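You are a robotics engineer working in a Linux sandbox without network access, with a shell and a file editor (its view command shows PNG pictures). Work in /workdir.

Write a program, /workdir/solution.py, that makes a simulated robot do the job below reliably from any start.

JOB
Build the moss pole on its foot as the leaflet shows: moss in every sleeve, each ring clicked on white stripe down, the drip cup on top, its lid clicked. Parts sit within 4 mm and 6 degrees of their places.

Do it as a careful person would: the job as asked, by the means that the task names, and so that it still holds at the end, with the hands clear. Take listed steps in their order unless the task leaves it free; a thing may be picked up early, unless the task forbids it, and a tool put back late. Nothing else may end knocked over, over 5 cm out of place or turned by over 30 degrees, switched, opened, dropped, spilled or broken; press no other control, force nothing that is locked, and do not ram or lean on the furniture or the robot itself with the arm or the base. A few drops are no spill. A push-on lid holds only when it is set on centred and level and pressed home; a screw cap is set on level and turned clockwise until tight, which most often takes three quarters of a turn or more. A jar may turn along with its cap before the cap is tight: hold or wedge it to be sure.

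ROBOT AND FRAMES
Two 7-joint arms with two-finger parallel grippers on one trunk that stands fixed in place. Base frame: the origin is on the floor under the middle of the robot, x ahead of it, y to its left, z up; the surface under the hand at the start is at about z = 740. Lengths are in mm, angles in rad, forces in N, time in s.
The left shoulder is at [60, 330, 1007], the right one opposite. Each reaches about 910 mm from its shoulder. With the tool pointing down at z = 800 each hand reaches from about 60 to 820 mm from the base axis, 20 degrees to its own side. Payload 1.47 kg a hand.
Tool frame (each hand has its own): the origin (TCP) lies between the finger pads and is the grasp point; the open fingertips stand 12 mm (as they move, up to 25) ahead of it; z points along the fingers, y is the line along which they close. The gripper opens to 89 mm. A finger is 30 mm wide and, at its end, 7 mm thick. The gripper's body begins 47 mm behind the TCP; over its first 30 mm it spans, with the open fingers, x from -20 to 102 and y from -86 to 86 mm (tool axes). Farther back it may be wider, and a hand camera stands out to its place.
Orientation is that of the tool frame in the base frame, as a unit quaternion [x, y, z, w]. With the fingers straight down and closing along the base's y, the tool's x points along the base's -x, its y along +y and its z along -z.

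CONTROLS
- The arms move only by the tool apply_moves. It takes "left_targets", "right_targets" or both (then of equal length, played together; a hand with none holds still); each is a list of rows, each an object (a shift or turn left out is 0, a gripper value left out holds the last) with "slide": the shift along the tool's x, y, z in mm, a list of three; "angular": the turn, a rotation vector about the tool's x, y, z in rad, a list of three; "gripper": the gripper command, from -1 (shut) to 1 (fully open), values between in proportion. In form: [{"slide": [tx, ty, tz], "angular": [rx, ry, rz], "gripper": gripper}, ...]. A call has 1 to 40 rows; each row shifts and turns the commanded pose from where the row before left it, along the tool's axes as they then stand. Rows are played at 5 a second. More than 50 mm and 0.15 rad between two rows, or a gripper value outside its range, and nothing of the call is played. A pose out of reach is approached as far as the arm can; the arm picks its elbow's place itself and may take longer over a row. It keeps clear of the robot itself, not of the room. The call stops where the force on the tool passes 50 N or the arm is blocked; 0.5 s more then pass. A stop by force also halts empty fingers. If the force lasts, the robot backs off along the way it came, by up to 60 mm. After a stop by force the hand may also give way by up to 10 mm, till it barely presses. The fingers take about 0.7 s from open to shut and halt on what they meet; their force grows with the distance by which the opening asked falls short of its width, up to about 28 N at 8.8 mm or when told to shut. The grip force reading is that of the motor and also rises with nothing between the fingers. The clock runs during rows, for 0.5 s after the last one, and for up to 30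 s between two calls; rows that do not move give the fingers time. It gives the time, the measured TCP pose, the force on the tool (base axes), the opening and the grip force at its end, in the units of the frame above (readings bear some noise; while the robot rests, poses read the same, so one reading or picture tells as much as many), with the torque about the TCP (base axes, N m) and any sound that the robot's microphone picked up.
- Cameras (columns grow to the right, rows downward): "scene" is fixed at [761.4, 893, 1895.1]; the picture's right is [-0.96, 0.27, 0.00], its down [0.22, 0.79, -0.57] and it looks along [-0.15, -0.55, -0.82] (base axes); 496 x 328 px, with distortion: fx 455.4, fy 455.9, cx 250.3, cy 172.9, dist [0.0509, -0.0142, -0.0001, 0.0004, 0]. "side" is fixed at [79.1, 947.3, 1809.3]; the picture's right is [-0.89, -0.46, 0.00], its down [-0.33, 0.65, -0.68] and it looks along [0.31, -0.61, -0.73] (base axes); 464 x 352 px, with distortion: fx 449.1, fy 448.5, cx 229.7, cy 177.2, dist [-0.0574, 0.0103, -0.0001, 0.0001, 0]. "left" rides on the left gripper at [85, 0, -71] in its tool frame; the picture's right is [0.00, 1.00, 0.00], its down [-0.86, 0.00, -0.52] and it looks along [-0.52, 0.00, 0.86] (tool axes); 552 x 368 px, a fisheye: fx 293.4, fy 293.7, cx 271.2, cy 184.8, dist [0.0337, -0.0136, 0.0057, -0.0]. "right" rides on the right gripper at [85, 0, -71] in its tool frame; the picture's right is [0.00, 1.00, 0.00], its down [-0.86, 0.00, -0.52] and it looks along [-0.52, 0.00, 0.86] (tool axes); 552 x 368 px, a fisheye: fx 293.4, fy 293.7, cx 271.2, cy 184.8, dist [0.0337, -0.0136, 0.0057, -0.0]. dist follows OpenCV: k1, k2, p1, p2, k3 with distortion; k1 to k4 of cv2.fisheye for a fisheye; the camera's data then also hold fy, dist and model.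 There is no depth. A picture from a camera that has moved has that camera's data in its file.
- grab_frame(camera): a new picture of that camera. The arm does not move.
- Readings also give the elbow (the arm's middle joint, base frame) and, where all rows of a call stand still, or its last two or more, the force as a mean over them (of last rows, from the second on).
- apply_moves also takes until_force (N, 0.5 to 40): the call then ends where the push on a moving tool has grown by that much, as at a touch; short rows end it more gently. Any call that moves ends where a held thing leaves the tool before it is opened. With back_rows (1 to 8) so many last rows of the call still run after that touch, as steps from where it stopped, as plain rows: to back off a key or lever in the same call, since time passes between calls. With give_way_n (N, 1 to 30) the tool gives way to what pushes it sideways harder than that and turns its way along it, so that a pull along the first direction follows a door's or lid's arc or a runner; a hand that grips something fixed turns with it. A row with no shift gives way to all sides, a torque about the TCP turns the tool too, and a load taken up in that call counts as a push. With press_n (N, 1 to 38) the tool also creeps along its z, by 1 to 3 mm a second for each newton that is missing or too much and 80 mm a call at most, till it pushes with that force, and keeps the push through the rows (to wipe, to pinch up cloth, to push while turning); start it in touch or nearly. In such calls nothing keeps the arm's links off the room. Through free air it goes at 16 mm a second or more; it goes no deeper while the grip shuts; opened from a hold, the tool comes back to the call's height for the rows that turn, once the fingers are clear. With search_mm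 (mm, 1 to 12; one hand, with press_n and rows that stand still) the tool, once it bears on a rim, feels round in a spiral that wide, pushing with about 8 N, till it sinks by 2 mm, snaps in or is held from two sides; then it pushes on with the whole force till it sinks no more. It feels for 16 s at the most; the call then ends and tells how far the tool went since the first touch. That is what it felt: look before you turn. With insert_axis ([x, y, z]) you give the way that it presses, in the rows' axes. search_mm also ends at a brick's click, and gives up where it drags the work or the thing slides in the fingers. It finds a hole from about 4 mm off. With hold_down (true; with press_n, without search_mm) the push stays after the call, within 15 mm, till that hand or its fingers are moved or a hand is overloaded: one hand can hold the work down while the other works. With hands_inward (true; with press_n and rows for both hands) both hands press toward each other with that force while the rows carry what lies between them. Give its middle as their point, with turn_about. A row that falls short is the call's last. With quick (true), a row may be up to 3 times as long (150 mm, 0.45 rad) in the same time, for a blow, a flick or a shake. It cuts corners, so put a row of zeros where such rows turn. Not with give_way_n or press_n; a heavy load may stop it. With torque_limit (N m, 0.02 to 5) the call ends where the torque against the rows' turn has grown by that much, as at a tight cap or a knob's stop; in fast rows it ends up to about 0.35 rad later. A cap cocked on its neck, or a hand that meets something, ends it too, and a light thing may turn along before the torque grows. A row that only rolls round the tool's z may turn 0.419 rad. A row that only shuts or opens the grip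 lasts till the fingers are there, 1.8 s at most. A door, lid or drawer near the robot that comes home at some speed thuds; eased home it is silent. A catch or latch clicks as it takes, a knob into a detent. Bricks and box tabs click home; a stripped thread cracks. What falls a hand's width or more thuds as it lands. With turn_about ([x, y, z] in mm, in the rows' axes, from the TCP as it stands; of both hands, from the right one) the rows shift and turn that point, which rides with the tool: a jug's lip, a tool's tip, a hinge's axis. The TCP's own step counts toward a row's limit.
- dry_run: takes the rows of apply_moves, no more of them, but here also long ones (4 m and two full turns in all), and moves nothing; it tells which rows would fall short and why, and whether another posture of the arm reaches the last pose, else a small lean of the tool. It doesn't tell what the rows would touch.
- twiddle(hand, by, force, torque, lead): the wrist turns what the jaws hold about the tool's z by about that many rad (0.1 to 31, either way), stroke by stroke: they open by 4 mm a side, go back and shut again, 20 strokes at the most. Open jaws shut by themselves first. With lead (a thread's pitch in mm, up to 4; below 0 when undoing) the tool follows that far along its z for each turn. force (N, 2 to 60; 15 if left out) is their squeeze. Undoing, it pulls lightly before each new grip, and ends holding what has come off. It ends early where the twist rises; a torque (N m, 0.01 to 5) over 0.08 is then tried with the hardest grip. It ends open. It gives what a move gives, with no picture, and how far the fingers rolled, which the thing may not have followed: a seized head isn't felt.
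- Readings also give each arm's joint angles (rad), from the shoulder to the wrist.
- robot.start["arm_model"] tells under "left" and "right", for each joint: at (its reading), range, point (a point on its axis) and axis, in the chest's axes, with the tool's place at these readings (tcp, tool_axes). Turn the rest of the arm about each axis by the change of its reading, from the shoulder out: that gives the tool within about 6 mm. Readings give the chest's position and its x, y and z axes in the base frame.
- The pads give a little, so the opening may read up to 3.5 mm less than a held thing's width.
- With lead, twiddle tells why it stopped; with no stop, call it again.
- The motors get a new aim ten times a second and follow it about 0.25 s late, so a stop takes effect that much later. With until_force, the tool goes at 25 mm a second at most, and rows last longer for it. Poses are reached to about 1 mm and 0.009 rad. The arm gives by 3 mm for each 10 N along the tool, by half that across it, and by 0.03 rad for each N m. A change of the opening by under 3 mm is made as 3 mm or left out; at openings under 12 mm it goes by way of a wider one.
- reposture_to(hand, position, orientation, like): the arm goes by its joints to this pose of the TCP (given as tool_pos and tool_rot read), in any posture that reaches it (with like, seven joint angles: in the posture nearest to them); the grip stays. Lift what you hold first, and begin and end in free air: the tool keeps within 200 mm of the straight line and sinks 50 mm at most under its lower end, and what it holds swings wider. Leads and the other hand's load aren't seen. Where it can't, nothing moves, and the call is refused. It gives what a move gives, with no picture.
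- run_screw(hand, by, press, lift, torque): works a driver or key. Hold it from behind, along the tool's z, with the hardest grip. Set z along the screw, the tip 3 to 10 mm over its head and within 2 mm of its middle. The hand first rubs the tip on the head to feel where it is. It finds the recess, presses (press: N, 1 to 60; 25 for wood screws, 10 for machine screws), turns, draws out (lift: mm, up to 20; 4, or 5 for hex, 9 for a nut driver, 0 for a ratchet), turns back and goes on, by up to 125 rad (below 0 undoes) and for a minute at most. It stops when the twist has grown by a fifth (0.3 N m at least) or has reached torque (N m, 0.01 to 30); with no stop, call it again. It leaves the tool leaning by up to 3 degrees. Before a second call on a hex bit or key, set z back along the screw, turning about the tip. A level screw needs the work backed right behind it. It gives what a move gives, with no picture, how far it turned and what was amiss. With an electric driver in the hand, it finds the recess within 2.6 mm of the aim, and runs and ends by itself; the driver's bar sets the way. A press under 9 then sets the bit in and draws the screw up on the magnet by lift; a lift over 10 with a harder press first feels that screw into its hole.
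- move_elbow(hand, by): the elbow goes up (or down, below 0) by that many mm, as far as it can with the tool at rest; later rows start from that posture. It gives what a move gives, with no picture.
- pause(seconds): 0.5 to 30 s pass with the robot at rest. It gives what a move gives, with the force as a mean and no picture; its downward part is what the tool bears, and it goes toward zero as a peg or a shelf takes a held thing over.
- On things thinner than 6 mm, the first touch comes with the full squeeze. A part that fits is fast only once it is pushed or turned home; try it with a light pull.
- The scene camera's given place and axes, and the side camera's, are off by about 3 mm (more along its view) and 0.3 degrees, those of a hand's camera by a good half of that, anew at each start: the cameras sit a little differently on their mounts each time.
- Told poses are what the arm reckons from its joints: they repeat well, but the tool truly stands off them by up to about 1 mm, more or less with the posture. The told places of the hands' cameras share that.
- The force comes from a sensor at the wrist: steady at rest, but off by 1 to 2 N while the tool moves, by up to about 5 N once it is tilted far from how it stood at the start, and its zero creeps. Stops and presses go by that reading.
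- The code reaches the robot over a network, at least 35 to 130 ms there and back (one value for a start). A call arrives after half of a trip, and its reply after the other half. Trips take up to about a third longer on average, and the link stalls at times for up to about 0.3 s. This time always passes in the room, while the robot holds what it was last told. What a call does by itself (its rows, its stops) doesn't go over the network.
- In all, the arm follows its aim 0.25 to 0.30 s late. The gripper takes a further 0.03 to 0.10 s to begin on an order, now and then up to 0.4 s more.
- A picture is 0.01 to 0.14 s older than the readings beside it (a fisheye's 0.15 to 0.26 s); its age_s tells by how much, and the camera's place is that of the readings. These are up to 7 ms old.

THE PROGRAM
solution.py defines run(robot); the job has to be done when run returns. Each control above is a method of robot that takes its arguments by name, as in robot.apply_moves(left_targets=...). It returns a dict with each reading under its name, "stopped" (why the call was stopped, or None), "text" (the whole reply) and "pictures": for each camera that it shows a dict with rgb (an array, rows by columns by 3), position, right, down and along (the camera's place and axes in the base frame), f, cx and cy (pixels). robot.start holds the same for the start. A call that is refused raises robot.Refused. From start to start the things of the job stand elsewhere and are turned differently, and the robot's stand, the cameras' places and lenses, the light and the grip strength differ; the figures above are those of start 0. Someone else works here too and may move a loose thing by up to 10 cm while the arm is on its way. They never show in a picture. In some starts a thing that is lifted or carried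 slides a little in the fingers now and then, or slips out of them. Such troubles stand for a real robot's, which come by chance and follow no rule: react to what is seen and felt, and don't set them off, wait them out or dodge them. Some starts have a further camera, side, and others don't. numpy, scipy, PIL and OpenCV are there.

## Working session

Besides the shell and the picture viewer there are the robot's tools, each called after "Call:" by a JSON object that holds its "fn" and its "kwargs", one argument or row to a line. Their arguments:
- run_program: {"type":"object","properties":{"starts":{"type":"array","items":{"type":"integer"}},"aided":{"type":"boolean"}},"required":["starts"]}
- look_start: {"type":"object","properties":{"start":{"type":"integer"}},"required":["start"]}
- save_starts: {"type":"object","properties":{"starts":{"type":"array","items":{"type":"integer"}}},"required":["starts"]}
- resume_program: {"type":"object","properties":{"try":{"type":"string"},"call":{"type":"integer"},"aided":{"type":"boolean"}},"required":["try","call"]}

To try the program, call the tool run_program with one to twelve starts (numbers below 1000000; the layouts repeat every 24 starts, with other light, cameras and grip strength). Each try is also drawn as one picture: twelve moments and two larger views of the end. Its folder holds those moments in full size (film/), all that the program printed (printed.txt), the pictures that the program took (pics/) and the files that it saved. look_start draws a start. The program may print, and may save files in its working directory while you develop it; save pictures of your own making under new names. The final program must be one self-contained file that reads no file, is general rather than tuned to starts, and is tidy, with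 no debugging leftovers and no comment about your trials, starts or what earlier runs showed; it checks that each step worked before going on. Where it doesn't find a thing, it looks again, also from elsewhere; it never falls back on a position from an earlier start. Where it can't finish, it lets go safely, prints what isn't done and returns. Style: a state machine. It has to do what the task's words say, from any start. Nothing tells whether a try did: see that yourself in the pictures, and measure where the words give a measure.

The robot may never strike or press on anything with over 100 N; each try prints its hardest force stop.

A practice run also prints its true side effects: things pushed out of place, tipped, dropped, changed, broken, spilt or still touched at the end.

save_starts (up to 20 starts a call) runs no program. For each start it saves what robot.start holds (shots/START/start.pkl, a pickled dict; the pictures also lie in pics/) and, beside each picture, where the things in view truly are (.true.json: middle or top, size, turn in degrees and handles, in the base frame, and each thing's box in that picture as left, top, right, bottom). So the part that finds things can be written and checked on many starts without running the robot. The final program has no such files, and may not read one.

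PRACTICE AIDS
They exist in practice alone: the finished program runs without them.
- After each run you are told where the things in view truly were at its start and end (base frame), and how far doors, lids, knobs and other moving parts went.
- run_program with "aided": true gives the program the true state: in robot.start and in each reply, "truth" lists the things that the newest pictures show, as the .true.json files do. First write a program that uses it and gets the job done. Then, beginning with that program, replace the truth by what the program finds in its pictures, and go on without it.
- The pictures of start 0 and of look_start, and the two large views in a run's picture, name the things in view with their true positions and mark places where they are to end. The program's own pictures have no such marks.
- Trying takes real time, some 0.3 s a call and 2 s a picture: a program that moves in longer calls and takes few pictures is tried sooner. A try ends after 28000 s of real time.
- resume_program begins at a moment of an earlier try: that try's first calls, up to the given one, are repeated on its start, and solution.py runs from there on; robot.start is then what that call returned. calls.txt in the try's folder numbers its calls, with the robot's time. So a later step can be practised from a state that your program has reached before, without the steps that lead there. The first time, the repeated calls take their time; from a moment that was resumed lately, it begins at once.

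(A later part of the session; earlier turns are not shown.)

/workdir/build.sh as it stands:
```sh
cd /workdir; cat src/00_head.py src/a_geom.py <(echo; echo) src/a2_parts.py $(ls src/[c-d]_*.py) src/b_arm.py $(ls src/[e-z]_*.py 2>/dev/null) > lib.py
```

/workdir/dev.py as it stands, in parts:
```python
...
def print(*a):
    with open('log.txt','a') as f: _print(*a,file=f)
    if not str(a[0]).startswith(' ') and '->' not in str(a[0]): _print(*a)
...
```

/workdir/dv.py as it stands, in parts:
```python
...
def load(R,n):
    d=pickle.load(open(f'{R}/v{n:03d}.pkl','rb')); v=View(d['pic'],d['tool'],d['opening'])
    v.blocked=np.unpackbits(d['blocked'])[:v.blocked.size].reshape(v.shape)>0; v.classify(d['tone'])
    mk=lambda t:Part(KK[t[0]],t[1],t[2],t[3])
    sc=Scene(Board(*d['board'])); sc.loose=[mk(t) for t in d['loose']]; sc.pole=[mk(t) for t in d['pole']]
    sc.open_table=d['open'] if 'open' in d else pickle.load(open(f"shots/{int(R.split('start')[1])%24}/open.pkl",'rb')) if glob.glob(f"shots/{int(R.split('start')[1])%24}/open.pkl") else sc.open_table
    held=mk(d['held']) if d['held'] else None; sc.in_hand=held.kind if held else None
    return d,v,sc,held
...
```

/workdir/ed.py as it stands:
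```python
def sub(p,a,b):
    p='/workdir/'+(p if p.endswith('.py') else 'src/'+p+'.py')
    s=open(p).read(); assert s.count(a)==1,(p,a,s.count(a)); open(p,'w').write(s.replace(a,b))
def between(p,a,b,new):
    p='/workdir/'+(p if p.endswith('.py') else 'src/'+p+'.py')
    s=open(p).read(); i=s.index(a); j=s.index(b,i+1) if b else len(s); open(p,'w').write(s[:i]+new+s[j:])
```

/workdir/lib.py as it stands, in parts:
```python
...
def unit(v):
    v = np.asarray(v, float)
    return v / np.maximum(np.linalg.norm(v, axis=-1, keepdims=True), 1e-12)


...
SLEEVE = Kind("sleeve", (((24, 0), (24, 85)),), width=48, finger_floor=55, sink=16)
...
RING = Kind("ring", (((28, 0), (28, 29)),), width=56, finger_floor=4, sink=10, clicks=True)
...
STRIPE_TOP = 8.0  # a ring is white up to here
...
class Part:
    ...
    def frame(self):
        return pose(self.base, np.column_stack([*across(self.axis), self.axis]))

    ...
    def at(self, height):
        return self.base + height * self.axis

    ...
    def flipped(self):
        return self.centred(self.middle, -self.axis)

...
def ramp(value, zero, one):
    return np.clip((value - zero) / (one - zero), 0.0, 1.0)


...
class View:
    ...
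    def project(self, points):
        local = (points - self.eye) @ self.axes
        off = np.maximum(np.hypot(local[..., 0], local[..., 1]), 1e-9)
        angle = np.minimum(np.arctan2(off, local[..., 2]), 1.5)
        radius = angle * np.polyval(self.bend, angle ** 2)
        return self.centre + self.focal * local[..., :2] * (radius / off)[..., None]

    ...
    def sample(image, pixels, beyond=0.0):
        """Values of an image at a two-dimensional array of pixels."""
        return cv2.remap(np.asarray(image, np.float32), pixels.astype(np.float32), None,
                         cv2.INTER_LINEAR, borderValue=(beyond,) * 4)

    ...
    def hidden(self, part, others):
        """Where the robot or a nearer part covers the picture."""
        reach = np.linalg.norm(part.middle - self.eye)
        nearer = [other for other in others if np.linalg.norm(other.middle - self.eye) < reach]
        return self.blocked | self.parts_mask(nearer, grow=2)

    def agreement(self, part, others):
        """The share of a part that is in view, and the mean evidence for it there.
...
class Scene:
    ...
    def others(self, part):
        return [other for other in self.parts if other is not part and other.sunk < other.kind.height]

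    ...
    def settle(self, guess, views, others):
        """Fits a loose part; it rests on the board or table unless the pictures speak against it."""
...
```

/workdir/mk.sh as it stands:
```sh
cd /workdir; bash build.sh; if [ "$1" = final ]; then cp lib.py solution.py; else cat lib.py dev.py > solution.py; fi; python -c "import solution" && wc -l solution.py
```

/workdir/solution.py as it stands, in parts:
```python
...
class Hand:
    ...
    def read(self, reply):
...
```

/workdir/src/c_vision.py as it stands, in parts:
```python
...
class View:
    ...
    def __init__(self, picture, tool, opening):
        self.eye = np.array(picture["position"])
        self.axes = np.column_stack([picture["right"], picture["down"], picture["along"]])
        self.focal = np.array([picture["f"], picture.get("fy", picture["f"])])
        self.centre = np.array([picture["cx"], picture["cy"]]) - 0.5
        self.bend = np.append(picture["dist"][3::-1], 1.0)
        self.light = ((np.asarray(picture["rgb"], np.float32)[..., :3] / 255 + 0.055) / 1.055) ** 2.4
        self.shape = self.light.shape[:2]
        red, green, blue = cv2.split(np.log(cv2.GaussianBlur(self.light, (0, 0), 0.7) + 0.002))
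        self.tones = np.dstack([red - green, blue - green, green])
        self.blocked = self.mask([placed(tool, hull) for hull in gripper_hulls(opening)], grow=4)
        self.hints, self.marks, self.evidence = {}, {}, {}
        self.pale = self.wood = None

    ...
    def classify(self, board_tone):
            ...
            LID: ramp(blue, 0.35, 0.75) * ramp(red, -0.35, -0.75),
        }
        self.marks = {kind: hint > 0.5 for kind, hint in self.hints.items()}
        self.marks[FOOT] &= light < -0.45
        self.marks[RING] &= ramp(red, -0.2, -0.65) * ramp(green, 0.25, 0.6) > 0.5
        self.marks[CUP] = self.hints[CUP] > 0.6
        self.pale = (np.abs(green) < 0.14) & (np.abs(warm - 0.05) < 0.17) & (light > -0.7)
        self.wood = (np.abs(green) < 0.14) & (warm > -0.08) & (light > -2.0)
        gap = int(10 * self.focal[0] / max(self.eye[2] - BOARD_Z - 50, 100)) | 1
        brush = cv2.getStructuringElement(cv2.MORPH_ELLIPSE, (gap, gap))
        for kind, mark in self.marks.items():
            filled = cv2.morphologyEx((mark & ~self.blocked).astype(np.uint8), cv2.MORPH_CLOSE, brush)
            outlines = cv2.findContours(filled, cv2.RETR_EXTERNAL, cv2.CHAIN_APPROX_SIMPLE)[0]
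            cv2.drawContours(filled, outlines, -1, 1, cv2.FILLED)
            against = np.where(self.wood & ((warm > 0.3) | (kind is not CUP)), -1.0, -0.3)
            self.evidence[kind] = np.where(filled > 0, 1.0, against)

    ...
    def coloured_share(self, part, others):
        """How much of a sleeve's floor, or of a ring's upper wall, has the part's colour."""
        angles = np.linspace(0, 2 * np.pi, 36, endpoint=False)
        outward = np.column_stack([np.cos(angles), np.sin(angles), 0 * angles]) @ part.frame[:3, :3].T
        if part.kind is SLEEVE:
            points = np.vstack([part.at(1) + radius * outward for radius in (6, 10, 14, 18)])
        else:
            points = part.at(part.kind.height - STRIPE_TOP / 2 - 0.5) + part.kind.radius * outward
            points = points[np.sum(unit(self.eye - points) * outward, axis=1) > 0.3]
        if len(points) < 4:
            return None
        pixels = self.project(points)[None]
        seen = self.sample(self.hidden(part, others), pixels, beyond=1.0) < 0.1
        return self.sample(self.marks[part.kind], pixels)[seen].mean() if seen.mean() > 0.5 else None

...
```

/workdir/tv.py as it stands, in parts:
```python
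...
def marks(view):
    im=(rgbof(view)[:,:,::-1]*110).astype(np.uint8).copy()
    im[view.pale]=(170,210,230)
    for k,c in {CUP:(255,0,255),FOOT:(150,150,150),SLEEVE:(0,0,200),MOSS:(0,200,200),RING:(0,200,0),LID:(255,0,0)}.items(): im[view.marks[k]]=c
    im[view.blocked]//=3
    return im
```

View /workdir/v/a.png

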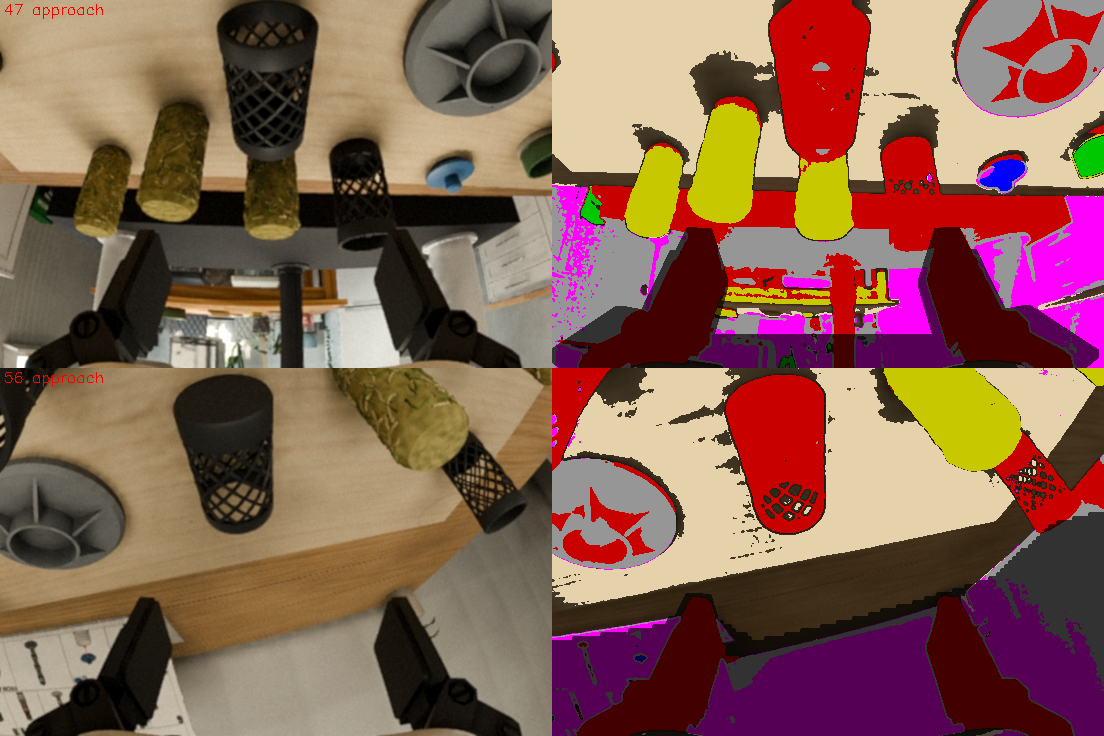

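```bash
cd /workdir && cat > t_x.py <<'EOF'
from dv import *
angles=np.linspace(0,2*np.pi,36,endpoint=False)
def meas(v,tone,part,others):
    outward=np.column_stack([np.cos(angles),np.sin(angles),0*angles])@part.frame[:3,:3].T
    px=v.project(np.vstack([part.at(1)+r*outward for r in (6,10,14,18)]))[None]
    seen=v.sample(v.hidden(part,others),px,beyond=1.)<.1
    if seen.mean()<=.5: return None
    red,blue,light=cv2.split(v.tones-tone.astype(np.float32)); warm=.54*red-.84*blue
    S=lambda im:v.sample(im,px)[seen]
    return [1-S(v.marks[SLEEVE]).mean(), S(ramp(warm,-.1,.1)*ramp(light,-3.6,-2.8)).mean(), S(ramp(warm,0,.2)*ramp(light,-3.2,-2.4)).mean(), S(light).std()]
out=[]
for R in sorted(glob.glob('runs/01[1-8]_*')):
    if '017' in R: continue
    for f in sorted(glob.glob(R+'/v*.pkl')):
        d=pickle.load(open(f,'rb'))
        if d['state'] not in ('approach','survey'): continue
        T=[t for t in d['truth'] if t['name'].endswith('sleeve') and t['centre'][2]<795]
        ly=[t for t in T if 80<t['tilt']<100]
        n=int(f[-7:-4])
        if not ly and (n>12 or d['state']!='approach'): continue
        d,v,sc,held=load(R,n)
        if d['state']=='survey':
            try:
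                m=n
                while pickle.load(open(f'{R}/v{m:03d}.pkl','rb'))['state']=='survey': m+=1
                sc=load(R,m)[2]
            except Exception: continue
        for t in T:
            c=np.array(t['centre']); P=[p for p in sc.loose if p.kind is SLEEVE and np.linalg.norm(p.middle-c)<10]
            if not P or (n>12 and t not in ly): continue
            o=sc.others(P[0]); p,q=sc.settle(P[0],[v],o)
            if q<.6 or v.agreement(p,o)[0]<.6: continue
            if p.lying and R.endswith('018_start6') and p.axis[0]<0: p=p.flipped()
            a,b=meas(v,d['tone'],p,o),meas(v,d['tone'],p.flipped(),o)
            if a and b: out.append((R[5:],n,p.lying,unit(v.eye-p.middle)@p.axis,*a,*b))
pickle.dump(out,open('/tmp/o.pkl','wb'))
for o in out:
    if o[2]: print(o[0],o[1],'cos%.2f'%o[3],' '.join('%.2f/%.2f'%(o[4+k],o[8+k]) for k in range(4)))
U=np.array([o[3:] for o in out if not o[2]])
print(len(U))
for k in range(4): print(k,'own pct',np.percentile(U[:,1+k],[50,90,100]).round(2),'diff pct',np.percentile(U[:,5+k]-U[:,1+k],[0,2,10,50,90]).round(2))
EOF
OMP_NUM_THREADS=1 python t_x.py
```

```text
011_start14 1 cos-0.40 0.00/0.01 0.00/0.32 0.00/0.17 0.19/0.44
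011_start14 2 cos-0.81 0.00/0.55 0.00/0.96 0.00/0.86 0.15/0.36
011_start14 4 cos0.13 0.00/0.00 0.03/0.66 0.00/0.35 0.32/0.14
011_start14 17 cos-0.76 0.00/0.57 0.00/0.81 0.00/0.77 0.17/0.68
011_start14 29 cos0.66 0.00/0.00 0.00/0.14 0.00/0.05 0.83/0.65
013_start16 7 cos-0.61 0.00/0.00 0.00/0.79 0.00/0.53 0.19/0.33
014_start16 31 cos0.42 0.00/0.02 0.03/0.27 0.00/0.09 0.37/0.71
014_start16 32 cos0.16 0.00/0.19 0.06/0.55 0.01/0.22 0.13/0.25
014_start16 34 cos0.52 0.02/0.40 0.04/0.56 0.01/0.27 0.43/1.06
014_start16 35 cos0.00 0.00/0.12 0.00/0.00 0.00/0.00 0.15/0.43
014_start19 1 cos-0.81 0.00/0.75 0.01/0.98 0.00/0.91 0.14/0.42
014_start19 2 cos-0.45 0.00/0.09 0.02/0.60 0.00/0.41 0.19/0.41
014_start19 3 cos-0.87 0.00/0.66 0.04/0.94 0.02/0.85 0.28/0.35
014_start19 4 cos0.03 0.01/0.01 0.60/0.79 0.32/0.49 0.30/0.21
014_start19 17 cos-0.54 0.00/0.38 0.00/0.73 0.00/0.62 0.13/0.68
014_start19 29 cos0.65 0.00/0.00 0.00/0.17 0.00/0.08 0.95/0.68
018_start15 50 cos0.30 0.36/0.01 0.08/0.16 0.02/0.08 0.42/0.42
018_start15 51 cos-0.35 0.00/0.32 0.65/0.40 0.18/0.18 0.19/0.68
018_start15 52 cos0.47 0.16/0.07 0.08/0.45 0.02/0.18 0.61/0.63
018_start15 53 cos-0.62 0.00/0.73 0.06/0.80 0.00/0.48 0.15/0.79
018_start6 43 cos-0.28 0.00/0.00 0.10/0.07 0.03/0.01 0.40/0.30
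018_start6 46 cos-0.29 0.00/0.13 0.05/0.39 0.01/0.09 0.19/0.59
018_start6 47 cos0.68 0.02/0.00 0.00/0.24 0.00/0.17 0.90/0.64
018_start6 56 cos-0.68 0.00/0.51 0.00/0.71 0.00/0.46 0.10/0.96
018_start6 57 cos0.69 0.07/0.01 0.00/0.25 0.00/0.16 0.89/0.65
018_start6 58 cos-0.69 0.00/0.52 0.00/0.68 0.00/0.41 0.10/0.97
018_start6 59 cos0.68 0.08/0.00 0.00/0.26 0.00/0.16 0.82/0.60
018_start6 60 cos-0.69 0.00/0.52 0.00/0.68 0.00/0.41 0.11/0.97
018_start6 61 cos0.68 0.05/0.02 0.00/0.24 0.00/0.17 0.81/0.63
018_start6 62 cos-0.69 0.00/0.53 0.00/0.67 0.00/0.41 0.10/0.97
018_start6 63 cos0.68 0.06/0.00 0.00/0.22 0.00/0.14 0.84/0.57
018_start6 64 cos-0.69 0.00/0.52 0.00/0.68 0.00/0.41 0.10/0.94
018_start6 65 cos0.69 0.06/0.01 0.00/0.23 0.00/0.15 0.78/0.55
018_start6 66 cos-0.69 0.00/0.52 0.00/0.68 0.00/0.41 0.10/0.96
71
0 own pct [0. 0. 0.] diff pct [0.   0.   0.13 0.46 0.64]
1 own pct [0.   0.02 0.07] diff pct [0.   0.   0.17 0.57 0.76]
2 own pct [0.   0.   0.02] diff pct [0.   0.   0.07 0.35 0.59]
3 own pct [0.3  0.45 0.69] diff pct [-0.04  0.11  0.6   1.01  1.31]
```

```bash
cd /workdir && python - <<'EOF'
from ed import *
sub('c_vision','''            points = np.vstack([part.at(1) + radius * outward for radius in (6, 10, 14, 18)])
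        else:
            points = part.at(part.kind.height - STRIPE_TOP / 2 - 0.5) + part.kind.radius * outward
            points = points[np.sum(unit(self.eye - points) * outward, axis=1) > 0.3]
''','''            points = np.vstack([part.at(1) + radius * outward for radius in (6, 10, 14, 18)])
            points = points[np.abs(unit(self.eye - part.middle) @ part.axis + 0 * points[:, 0]) > 0.37]
            colour = 1 - self.wood_hue
        else:
            points = part.at(part.kind.height - STRIPE_TOP / 2 - 0.5) + part.kind.radius * outward
            points = points[np.sum(unit(self.eye - points) * outward, axis=1) > 0.3]
            colour = self.marks[RING]
''')
sub('c_vision','''            points = points[np.abs(unit(self.eye - part.middle) @ part.axis + 0 * points[:, 0]) > 0.37]
''','''            points = points[np.abs(unit(self.eye - points) @ part.axis) > 0.35]
''')
sub('c_vision','return self.sample(self.marks[part.kind], pixels)[seen]','return self.sample(colour, pixels)[seen]')
sub('c_vision','self.pale = self.wood = None','self.pale = self.wood = self.wood_hue = None')
sub('c_vision','''        gap = int(10''','''        self.wood_hue = ramp(warm, -0.1, 0.1) * ramp(light, -3.6, -2.8)
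        gap = int(10''')
EOF
bash mk.sh; cat t_fall.py; sed -n 262,298p src/c_vision.py
```

```text
1834 solution.py
from dv import *
from t_survey import compare
import re
# all survey groups and close views of runs in which something is lying or upside down
def truth_of(ds):
    T={}
    for d in ds:
        for t in d['truth']: T[(t['name'],tuple(t['centre']))]=t
    return [t for t in T.values() if t['centre'][2]>700]
for R in sys.argv[1:]:
    N=len(glob.glob(R+'/v*.pkl')); D={n:pickle.load(open(f'{R}/v{n:03d}.pkl','rb')) for n in range(1,N+1)}; n=5; done=set()
    while n<=N:
        st=D[n]['state']; k=1
        if st=='survey':
            while n+k<=N and D[n+k]['state']=='survey' and k<4: k+=1
        T=truth_of([D[m] for m in range(n,n+k)]); odd=[t for t in T if t['tilt']>25]; key=(st,str([t['centre'] for t in odd]))
        if odd and st in('survey','approach') and (key not in done or st=='approach'):
            done.add(key); L=[load(R,m) for m in range(n,n+k)]; sc=L[0][2]; V=[l[1] for l in L]; t0=time.process_time()
            for v in V: v.block_solid(sc.leaflet_distance)
            if st=='survey': sc.loose=[]; sc.find_missing(V)
            else:
                near=[t for t in odd if np.hypot(*(np.array(t['centre'])-D[n]['tool'][:3,3])[:2])<50]
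                if not near: n+=k; continue
                w=sc.nearest(Part(KN[near[0]['name'].split()[-1]],np.array(near[0]['centre'],float))); sc.update(V[0],wanted=w); odd=near
            out=[]
            for t in odd:
                p=sc.nearest(Part(KN[t['name'].split()[-1]],np.array(t['centre'],float)))
                out.append(f"{t['name'].split()[-1]}{t['centre']}/{t['tilt']}: "+('none' if p is None else f"d{(p.middle-t['centre']).round().astype(int).tolist()}/{np.degrees(p.lean):.0f} h{np.degrees(p.heading):.0f}"))
            print(R[5:],n,st[:3],'%.1fs'%(time.process_time()-t0),'; '.join(out),'unf',sc.unfound,flush=True)
        n+=k
                points.append(first + shares * (last - first))
                tangents.append(np.tile(unit(last - first), (count, 1)))
    points, tangents = np.vstack(points), np.vstack(tangents)
    outwards = unit(np.cross(tangents, points - eye))
    away = np.sum(outwards * (points - profile[:, 1].mean() * UP), axis=1, keepdims=True)
    return points, tangents, outwards * np.sign(away)


def robust_step(slopes, offsets, usable, scale, prior_slopes, prior_offsets):
    """A least-squares step towards the edges that were found, paying little heed to strays."""
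    step = np.zeros(slopes.shape[1])
    for _ in range(5):
        weights = usable / (1 + ((offsets - slopes @ step) / scale) ** 2) ** 2 / (2 * scale) ** 2
        step = np.linalg.solve(slopes.T @ (weights[:, None] * slopes) + prior_slopes.T @ prior_slopes,
                               slopes.T @ (weights * offsets) + prior_slopes.T @ prior_offsets)
    return step


def least_contrast(kind):
    return 0.07 if kind is CUP else 0.25


def fit(part, views, others=(), slack=(20, 20, 3, 0.3), reaches=(12, 7, 4, 3, 3)):
    """Moves a part until its outline lies on the edges in the views.

    The slack tells how far off it may be: in x, y and z, and in the direction of its axis; a lying
    part may swing round more. Several views never quite agree, so each may shift by a few pixels too.
    Returns the part and the share of its visible outline that has an edge.
    """
    alike = [other for other in others if other.kind is part.kind]
    hidden = [view.hidden(part, others) | view.parts_mask(alike, grow=2) for view in views]
    start, shifts = part, np.zeros((len(views), 2))
    stiffness = 1 / np.concatenate([slack[:3], [slack[3] + 0.4 * part.lying, slack[3]],
                                    np.full(shifts.size, 1.0 if len(views) > 1 else 0.01)])
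    for reach in reaches:
        sideways = np.array(across(part.axis))
        rows = []
```

```bash
cd /workdir && python - <<'EOF'
from ed import *
between('c_vision','''        if part.kind is SLEEVE:
            points = np.vstack([part.at(1)''','''        seen = self.sample(self.hidden''','''        if part.kind is SLEEVE:
            points = np.vstack([part.at(1) + radius * outward for radius in (6, 10, 14, 18)])
            facing = np.full(len(points), abs(unit(self.eye - part.base) @ part.axis))
            colour = 1 - self.wood_hue
        else:
            points = part.at(part.kind.height - STRIPE_TOP / 2 - 0.5) + part.kind.radius * outward
            facing = np.sum(unit(self.eye - points) * outward, axis=1)
            colour = self.marks[RING]
        if np.sum(facing > 0.32) < 4:
            return None
        pixels = self.project(points[facing > 0.32])[None]
''')
EOF
cat ed.py; bash mk.sh; grep -n -A20 "def coloured_share" lib.py; export OMP_NUM_THREADS=1; (python t_survey.py 0 4 14 19 1 2 > /tmp/s1.txt 2>&1 & python t_fall.py runs/018_start6 runs/018_start15 runs/014_start16 runs/014_start19 runs/011_start14 > /tmp/s2.txt 2>&1; wait); cat /tmp/s1.txt; grep sleeve /tmp/s2.txt | cut -c1-200
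```

```text
def sub(p,a,b):
    p='/workdir/'+(p if p.endswith('.py') else 'src/'+p+'.py')
    s=open(p).read(); assert s.count(a)==1,(p,a,s.count(a)); open(p,'w').write(s.replace(a,b))
def between(p,a,b,new):
    p='/workdir/'+(p if p.endswith('.py') else 'src/'+p+'.py')
    s=open(p).read(); i=s.index(a); j=s.index(b,i+1) if b else len(s); open(p,'w').write(s[:i]+new+s[j:])
1834 solution.py
406:    def coloured_share(self, part, others):
407-        """How much of a sleeve's floor, or of a ring's upper wall, has the part's colour."""
408-        angles = np.linspace(0, 2 * np.pi, 36, endpoint=False)
409-        outward = np.column_stack([np.cos(angles), np.sin(angles), 0 * angles]) @ part.frame[:3, :3].T
410-        if part.kind is SLEEVE:
411-            points = np.vstack([part.at(1) + radius * outward for radius in (6, 10, 14, 18)])
412-            facing = np.full(len(points), abs(unit(self.eye - part.base) @ part.axis))
413-            colour = 1 - self.wood_hue
414-        else:
415-            points = part.at(part.kind.height - STRIPE_TOP / 2 - 0.5) + part.kind.radius * outward
416-            facing = np.sum(unit(self.eye - points) * outward, axis=1)
417-            colour = self.marks[RING]
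418-        if np.sum(facing > 0.32) < 4:
419-            return None
420-        pixels = self.project(points[facing > 0.32])[None]
421-        seen = self.sample(self.hidden(part, others), pixels, beyond=1.0) < 0.1
422-        return self.sample(colour, pixels)[seen].mean() if seen.mean() > 0.5 else None
423-
424-    def find_edges(self, hint, pixels, normals, reach):
425-        """Looks along the normals for where a hint ends. Returns the offsets and the contrasts."""
426-        offsets = np.arange(-reach - 4.0, reach + 4.1, 0.5)
0 3.8s worst 1.8 (moss axis [0.04 1.   0.  ])
4 3.7s worst 4.8 (moss axis [-0.04  1.    0.  ])
14 4.0s worst 2.5 (sleeve axis [-0.01  1.    0.  ])
19 5.2s worst 2.9 (sleeve axis [-0.  1.  0.]); (moss axis [0.07 1.   0.  ])
1 3.1s worst 5.2 
2 2.8s worst 2.1 
018_start6 43 sur 2.6s sleeve[468.0, 80.0, 773.0]/90: d[-2, -3, 0]/90 h-177 unf 0
018_start6 47 app 0.1s sleeve[468.0, 80.0, 773.0]/90: d[0, -1, 0]/90 h3 unf 0
018_start6 56 app 0.1s sleeve[468.0, 80.0, 773.0]/90: d[2, 1, 0]/90 h4 unf 0
018_start6 57 app 0.1s sleeve[468.0, 80.0, 773.0]/90: d[0, 2, 0]/90 h3 unf 0
018_start6 58 app 0.1s sleeve[468.0, 80.0, 773.0]/90: d[2, 1, 0]/90 h3 unf 0
018_start6 59 app 0.1s sleeve[468.0, 80.0, 773.0]/90: d[0, 2, 0]/90 h3 unf 0
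018_start6 60 app 0.1s sleeve[468.0, 80.0, 773.0]/90: d[2, 1, 0]/90 h3 unf 0
018_start6 61 app 0.1s sleeve[468.0, 80.0, 773.0]/90: d[0, 2, 0]/90 h3 unf 0
018_start6 62 app 0.1s sleeve[468.0, 80.0, 773.0]/90: d[2, 1, 0]/90 h3 unf 0
018_start6 63 app 0.1s sleeve[468.0, 80.0, 773.0]/90: d[0, 2, 0]/90 h3 unf 0
018_start6 64 app 0.1s sleeve[468.0, 80.0, 773.0]/90: d[2, 1, 0]/90 h3 unf 0
018_start6 65 app 0.1s sleeve[468.0, 80.0, 773.0]/90: d[0, 2, 0]/90 h3 unf 0
018_start6 66 app 0.1s sleeve[468.0, 80.0, 773.0]/90: d[2, 1, 0]/90 h3 unf 0
018_start15 50 sur 2.2s sleeve[361.0, -29.0, 773.0]/90: d[1, 1, 0]/90 h47 unf 0
018_start15 54 app 0.1s sleeve[361.0, -29.0, 773.0]/90: d[0, 0, 0]/90 h47 unf 0
014_start16 31 sur 1.4s sleeve[428.0, 165.0, 773.0]/90: d[-1, 0, 0]/90 h-156 unf 0
014_start16 35 app 0.0s sleeve[428.0, 165.0, 773.0]/90: d[1, 0, 0]/90 h-156 unf 0
014_start19 29 app 0.0s sleeve[514.0, 471.0, 764.0]/90: d[1, -1, 0]/90 h90 unf 0
011_start14 29 app 0.0s sleeve[377.0, 424.0, 764.0]/90: d[0, -2, 0]/90 h91 unf 0
```

```bash
cd /workdir && bash mk.sh && printf '\nCLICK_FORCE=2.0\n' >> solution.py
```

```text
1834 solution.py
```

Call:
{"fn": "run_program", "kwargs": {
  "starts": [14,3],
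  "aided": true
}}

```text
start 14: the program ran to its end; ended at 484 s after 295 calls; force stops 0; side effects: none; picture: runs/019_start14/film.png
truly, at the start (base frame, mm): cast pole foot middle [323.0, -69.0, 763.0], turned 32.0 degrees; black mesh sleeve middle [377.0, 424.0, 764.0], turned -179.0 degrees; pressed moss core middle [279.0, 315.0, 788.0], turned -44.0 degrees; black mesh sleeve middle [224.0, 235.0, 791.0], turned -157.0 degrees; pressed moss core middle [508.0, 152.0, 788.0], turned 38.0 degrees; black mesh sleeve middle [323.0, 193.0, 791.0], turned -120.0 degrees; pressed moss core middle [226.0, 121.0, 788.0], turned -84.0 degrees; white drip cup middle [308.0, -463.0, 774.0], turned -179.0 degrees; green joining ring middle [249.0, -208.0, 763.0], turned 140.0 degrees; green joining ring middle [493.0, -233.0, 763.0], turned 179.0 degrees; green joining ring middle [213.0, -386.0, 762.0], turned -50.0 degrees; blue drip lid middle [398.0, -373.0, 762.0], turned -68.0 degrees; moss pole kit board middle [380.0, -60.0, 744.0], turned -90.0 degrees; moss pole leaflet middle [689.0, -263.0, 873.0], turned -87.0 degrees
truly, at the end (base frame, mm): cast pole foot middle [323.0, -69.0, 763.0], turned 32.0 degrees; black mesh sleeve middle [324.0, -69.0, 979.0], turned 149.0 degrees; pressed moss core middle [323.0, -69.0, 979.0], turned -13.0 degrees; black mesh sleeve middle [324.0, -69.0, 891.0], turned 159.0 degrees; pressed moss core middle [323.0, -71.0, 891.0], turned -20.0 degrees; black mesh sleeve middle [323.0, -69.0, 803.0], turned -180.0 degrees; pressed moss core middle [323.0, -70.0, 803.0], turned -112.0 degrees; white drip cup middle [324.0, -69.0, 1050.0], turned -74.0 degrees; green joining ring middle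 [324.0, -69.0, 850.0], turned 170.0 degrees; green joining ring middle [324.0, -69.0, 938.0], turned -180.0 degrees; green joining ring middle [324.0, -69.0, 1026.0], turned -79.0 degrees; blue drip lid middle [324.0, -69.0, 1082.0], turned -38.0 degrees
The moss pole is built.

start 3: the program ran to its end; ended at 447 s after 273 calls; force stops 0; side effects: none; picture: runs/019_start3/film.png
truly, at the start (base frame, mm): cast pole foot middle [345.0, -124.0, 763.0], turned -92.0 degrees; black mesh sleeve middle [578.0, 56.0, 791.0], turned -76.0 degrees; pressed moss core middle [296.0, 12.0, 788.0], turned 70.0 degrees; black mesh sleeve middle [546.0, -205.0, 791.0], turned -74.0 degrees; pressed moss core middle [310.0, 78.0, 788.0], turned -15.0 degrees; black mesh sleeve middle [397.0, 178.0, 791.0], turned -122.0 degrees; pressed moss core middle [410.0, 56.0, 788.0], turned 82.0 degrees; white drip cup middle [255.0, -447.0, 770.0], turned -167.0 degrees; green joining ring middle [284.0, -326.0, 763.0], turned -1.0 degrees; green joining ring middle [401.0, -381.0, 763.0], turned 70.0 degrees; green joining ring middle [374.0, -541.0, 763.0], turned 82.0 degrees; blue drip lid middle [499.0, -466.0, 762.0], turned -84.0 degrees; moss pole kit board middle [430.0, -160.0, 744.0], turned -90.0 degrees; moss pole leaflet middle [775.0, -309.0, 873.0], turned -101.0 degrees
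truly, at the end (base frame, mm): cast pole foot middle [345.0, -124.0, 763.0], turned -92.0 degrees; black mesh sleeve middle [345.0, -124.0, 803.0], turned -107.0 degrees; pressed moss core middle [345.0, -125.0, 891.0], turned 82.0 degrees; black mesh sleeve middle [345.0, -124.0, 891.0], turned -43.0 degrees; pressed moss core middle [345.0, -125.0, 979.0], turned -85.0 degrees; black mesh sleeve middle [346.0, -125.0, 979.0], turned -152.0 degrees; pressed moss core middle [346.0, -124.0, 803.0], turned 28.0 degrees; white drip cup middle [346.0, -124.0, 1050.0], turned -49.0 degrees; green joining ring middle [345.0, -124.0, 851.0], turned -17.0 degrees; green joining ring middle [345.0, -124.0, 939.0], turned 100.0 degrees; green joining ring middle [346.0, -125.0, 1027.0], turned 173.0 degrees; blue drip lid middle [346.0, -124.0, 1082.0], turned -70.0 degrees
Step 5: the moss is not where it was seen.
The moss pole is built.
```

```bash
cd /workdir && for s in 14 3; do grep -E -B3 -A4 "check->PRESS" runs/019_start$s/log.txt | cut -c1-170 | head -60; done
```

```text
      !119.0 left at [323.6, -69.0, 862.7] F[0.2, 0.1, 0.4] w55.9  the force on the tool changed by as much as was asked []
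      !120.1 left at [323.8, -69.0, 862.6] F[-0.1, 0.2, 0.5] w55.9  the force on the tool changed by as much as was asked []
 122.2 v15 seat->CHECK cpu0.0  at[323.0, -68.3, 862.8] snapped=False
 125.5 v16 check->PRESS cpu0.1 ring[322.7, -69.0, 851.1]/0 q0.99
      !133.2 left at [323.2, -70.2, 873.5] F[-0.2, 0.5, 1.5] w0.0  the force on the tool changed by as much as was asked ['heard: snap']
 134.6 v16 press->CHECK cpu0.0 
 138.2 v17 check->CHOOSE cpu0.1 ring[323.1, -68.9, 849.5]/0 q0.98
 146.8 v17 choose->APPROACH cpu2.0 right sleeve[222.6, 234.6, 791.5]/0 relay=False cost12.1 z[0.0, 0.0, -1.0] q[0.7, 0.6, 0.7, 1.6, -0.4, 1.1, 2.4]
--
      !235.5 right at [323.0, -70.3, 950.6] F[0.5, -0.1, 1.9] w55.7  the force on the tool changed by as much as was asked []
      !236.7 right at [322.5, -70.7, 950.6] F[0.2, -0.5, 1.3] w55.7  the force on the tool changed by as much as was asked []
 238.5 v28 seat->CHECK cpu0.0  at[322.6, -70.5, 950.5] snapped=False
 241.9 v29 check->PRESS cpu0.1 ring[323.9, -69.9, 937.6]/0 q1.00
      !250.0 right at [327.3, -65.8, 961.5] F[0.5, 0.0, 2.2] w0.0  the force on the tool changed by as much as was asked ['heard: snap']
 251.4 v29 press->CHECK cpu0.0 
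 255.0 v30 check->CHOOSE cpu0.1 ring[324.0, -69.3, 936.3]/0 q1.00
 261.6 v30 choose->APPROACH cpu1.6 left sleeve[375.6, 423.8, 764.0]/90 relay=True cost16.5 z[0.01, -0.5, -0.87] q[0.6, -0.3, -1.1, 2.5, 0.2, 1.1, 1.0]
--
      !383.8 left at [331.5, -68.6, 1042.8] F[-0.2, 0.2, 0.5] w55.9  the force on the tool changed by as much as was asked []
      !384.8 left at [331.3, -67.5, 1043.1] F[0.1, 0.2, 0.4] w55.9  the force on the tool changed by as much as was asked []
 386.9 v45 seat->CHECK cpu0.0  at[331.6, -69.2, 1042.8] snapped=False
 390.0 v46 check->PRESS cpu0.1 ring[324.4, -71.1, 1026.8]/0 q1.00
      !397.5 left at [336.5, -72.1, 1052.9] F[0.0, 0.4, 2.8] w0.0  the force on the tool changed by as much as was asked ['heard: snap']
 398.7 v46 press->CHECK cpu0.0 
 402.2 v47 check->CHOOSE cpu0.1 ring[324.0, -71.1, 1025.4]/1 q0.97
 411.0 v47 choose->APPROACH cpu1.1 right cup[307.1, -464.7, 774.0]/0 relay=False cost18.1 z[0.0, 0.0, -1.0] q[0.4, -0.8, -0.9, 2.8, -0.7, 1.1, 1.4]
--
      !462.7 right at [324.7, -68.0, 1109.5] F[0.2, -0.8, 2.0] w17.7  the force on the tool changed by as much as was asked []
      !463.9 right at [324.3, -68.5, 1109.5] F[0.2, -0.4, 1.3] w17.7  the force on the tool changed by as much as was asked []
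 466.0 v54 seat->CHECK cpu0.0  at[324.9, -67.7, 1109.5] snapped=False
 469.3 v55 check->PRESS cpu0.1 lid[323.6, -67.1, 1079.9]/0 q1.00
      !476.6 right at [325.3, -64.0, 1119.2] F[0.0, -0.8, 2.9] w0.0  the force on the tool changed by as much as was asked ['heard: snap']
 477.6 v55 press->CHECK cpu0.0 
 481.3 v56 check->CHOOSE cpu0.1 lid[323.7, -67.5, 1078.6]/0 q1.00
 481.3 v56 choose->FINISH cpu0.0 
      !123.2 left at [343.4, -123.9, 863.9] F[-0.2, 0.3, 0.5] w55.2  the force on the tool changed by as much as was asked []
      !124.4 left at [343.8, -123.4, 863.9] F[-0.2, 0.2, 0.6] w55.2  the force on the tool changed by as much as was asked []
 126.3 v15 seat->CHECK cpu0.0  at[342.8, -123.2, 863.9] snapped=False
 129.8 v16 check->PRESS cpu0.1 ring[342.5, -124.3, 855.0]/0 q0.95
      !137.7 left at [342.0, -127.1, 873.5] F[-0.3, 0.7, 1.2] w0.0  the force on the tool changed by as much as was asked ['heard: snap']
 139.1 v16 press->CHECK cpu0.0 
 142.8 v17 check->CHOOSE cpu0.1 ring[342.4, -124.2, 854.1]/0 q0.97
 147.2 v17 choose->APPROACH cpu2.5 left sleeve[545.2, -205.2, 791.5]/0 relay=False cost9.1 z[0.17, -0.1, -0.98] q[0.4, 1.0, 0.9, 1.1, -0.9, 1.2, -2.4]
--
      !241.2 right at [345.4, -121.6, 950.5] F[0.0, -0.3, 0.6] w55.2  the force on the tool changed by as much as was asked []
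      !242.3 right at [345.4, -121.3, 950.6] F[-0.1, 0.0, 0.4] w55.2  the force on the tool changed by as much as was asked []
 244.5 v29 seat->CHECK cpu0.0  at[345.4, -121.6, 950.6] snapped=False
 248.1 v30 check->PRESS cpu0.1 ring[344.9, -121.5, 937.7]/0 q0.99
      !256.1 right at [348.0, -118.1, 961.1] F[-0.3, -0.2, 1.4] w0.0  the force on the tool changed by as much as was asked ['heard: snap']
 257.6 v30 press->CHECK cpu0.0 
 261.3 v31 check->CHOOSE cpu0.1 ring[344.8, -120.6, 936.4]/0 q0.99
 265.5 v31 choose->APPROACH cpu1.7 right sleeve[396.0, 176.4, 791.5]/0 relay=False cost10.7 z[0.0, 0.0, -1.0] q[0.4, 0.7, 0.7, 1.5, -0.5, 1.1, 1.3]
--
      !346.6 right at [343.5, -125.1, 1038.1] F[0.0, -0.2, 1.0] w55.7  the force on the tool changed by as much as was asked []
      !347.9 right at [343.4, -125.7, 1038.2] F[0.1, 0.0, 0.9] w55.7  the force on the tool changed by as much as was asked []
 350.0 v42 seat->CHECK cpu0.0  at[343.1, -124.4, 1038.3] snapped=False
 353.5 v43 check->PRESS cpu0.1 ring[342.9, -126.1, 1025.0]/0 q0.94
      !361.9 right at [345.1, -123.6, 1049.3] F[-0.1, 0.0, 2.1] w0.0  the force on the tool changed by as much as was asked ['heard: snap']
 363.3 v43 press->CHECK cpu0.0 
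 366.9 v44 check->CHOOSE cpu0.1 ring[343.1, -126.1, 1024.1]/0 q0.99
 372.7 v44 choose->APPROACH cpu1.2 right cup[252.0, -449.1, 769.5]/12 relay=False cost23.7 z[-0.18, -0.0, -0.98] q[-0.9, -0.7, 0.5, 2.8, 0.2, 1.1, 2.4]
--
      !424.7 right at [347.1, -119.8, 1107.9] F[0.2, -0.1, 1.3] w17.6  the force on the tool changed by as much as was asked []
      !425.9 right at [347.2, -119.6, 1107.9] F[0.1, 0.0, 0.9] w17.6  the force on the tool changed by as much as was asked []
 428.0 v51 seat->CHECK cpu0.0  at[346.5, -120.2, 1107.8] snapped=False
 431.4 v52 check->PRESS cpu0.1 lid[345.9, -120.2, 1080.3]/0 q1.00
      !438.6 right at [346.1, -119.7, 1119.4] F[0.2, -0.1, 2.8] w0.0  the force on the tool changed by as much as was asked ['heard: snap']
 439.6 v52 press->CHECK cpu0.0 
 443.3 v53 check->CHOOSE cpu0.1 lid[345.5, -120.2, 1079.0]/0 q1.00
 443.3 v53 choose->FINISH cpu0.0 
```

```bash
cd /workdir && bash mk.sh final; python -m pyflakes solution.py 2>&1 | head; python - <<'EOF'
import ast,re,collections
s=open('/workdir/solution.py').read(); t=ast.parse(s)
names=set()
for n in ast.walk(t):
    if isinstance(n,(ast.FunctionDef,ast.ClassDef)): names.add(n.name)
    if isinstance(n,ast.Name) and isinstance(n.ctx,ast.Store): names.add(n.id)
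    if isinstance(n,ast.Attribute) and isinstance(n.ctx,ast.Store): names.add(n.attr)
    if isinstance(n,ast.arg): names.add(n.arg)
    if isinstance(n,ast.alias): names.add(n.asname or n.name)
print([n for n in names if len(re.findall(r'\b'+re.escape(n)+r'\b',s))<2])
for i,l in enumerate(s.split('\n'),1):
    if len(l)>110: print(i,len(l),l.strip()[:60])
print(collections.Counter(len(l)//10*10 for l in s.split('\n') if len(l)>=100))
L=s.split('\n')
for i,l in enumerate(L):
    if l.startswith('# ---') and not L[i-1].startswith('#') and (L[i-1] or L[i-2] or not L[i-3]): print('blank lines before',i+1)
EOF
```

```text
1765 solution.py
python3.13: No module named pyflakes
['give_up', 'recover', 'approach', 'set_down', 'survey', 'carry', 'choose', 'press', 'finish']
115 115 MOSS = Kind("moss", (((17, 0), (20.4, 5.5), (20.4, 73.5), (1
334 112 rays = self.rays(np.dstack(np.meshgrid(np.arange(0, self.sha
399 114 return seen.sum() / cv2.contourArea(self.polygon(np.vstack(h
457 112 edges = [(rim_of(np.array(piece, float), eye), self.hints[pa
467 121 pixels, normals = self.image_normals(points, *(v[shown] @ fr
501 111 points.append(np.column_stack([radius * np.cos(angles), radi
605 114 inner, gap, outer = (stencil(length + more, width and width 
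769 112 heading += np.pi * ((GROUND[cell] - self.board.middle) @ [np
793 114 self.loose += self.search(kind, views, self.parts, least, ma
811 114 return seen if quality > 0.45 and np.hypot(*off[:2]) < 7 and
1125 111 return pose(part.middle + change @ (self.grasp[:3, 3] - self
1291 119 drops = self.spot_stops(hand, held, width, part) if relay el
1301 114 yield Plan(costs[best], hand, part, picks.tools[best], width
1334 111 allowed = np.minimum(25, np.minimum(gaps[:, :1] + 120 * shar
1584 119 if angle_between(part.axis, plan.part.axis) > 0.15 or not se
1600 119 if quality > 0.4 and np.hypot(*off[:2]) < 7 and abs(off[2]) 
1664 111 free = lower(shifted(hand.aim, amiss), (height() - 3, 5), (r
1741 117 over_pole = np.hypot(*(part.base - self.scene.socket.top)[:2
Counter({100: 78, 110: 21, 120: 1})
blank lines before 566
```

```bash
cd /workdir && ls runs/016_start21 | grep -v '^v[0-9]' ; ls runs/016_start21/film | head -30 | tr '\n' ' '; ls runs/016_start21/pics | tail -4; du -sh runs; df -h . | tail -1; sed -n 560,568p solution.py
```

```text
calls.txt
film
film.png
log.txt
pics
printed.txt
solution.py
00_0s.png 01_29s.png 02_49s.png 03_77s.png 04_99s.png 05_124s.png 06_147s.png 07_185s.png 08_221s.png 09_281s.png 10_333s.png 11_396s.png 271_right.json
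271_right.png
282_right.json
282_right.png
2.6G	runs
/dev/vda        252G  4.0G   78G   5% /
        back = np.concatenate([start.middle - part.middle, sideways @ start.axis, -shifts.ravel()])
        step = robust_step(slopes, offsets, usable, reach / 3, np.diag(stiffness), stiffness * back)
        part = part.centred(part.middle + step[:3], unit(part.axis + step[3:5] @ sideways))
        shifts += step[5:].reshape(-1, 2)
    matched = usable * ramp(np.abs(offsets - slopes @ step), 2.4, 0.6)
    return part, float(matched.sum() / max(len(rows), 25))
# --------------------------------------------------------------------------------------------
# What is on the table
# --------------------------------------------------------------------------------------------
```

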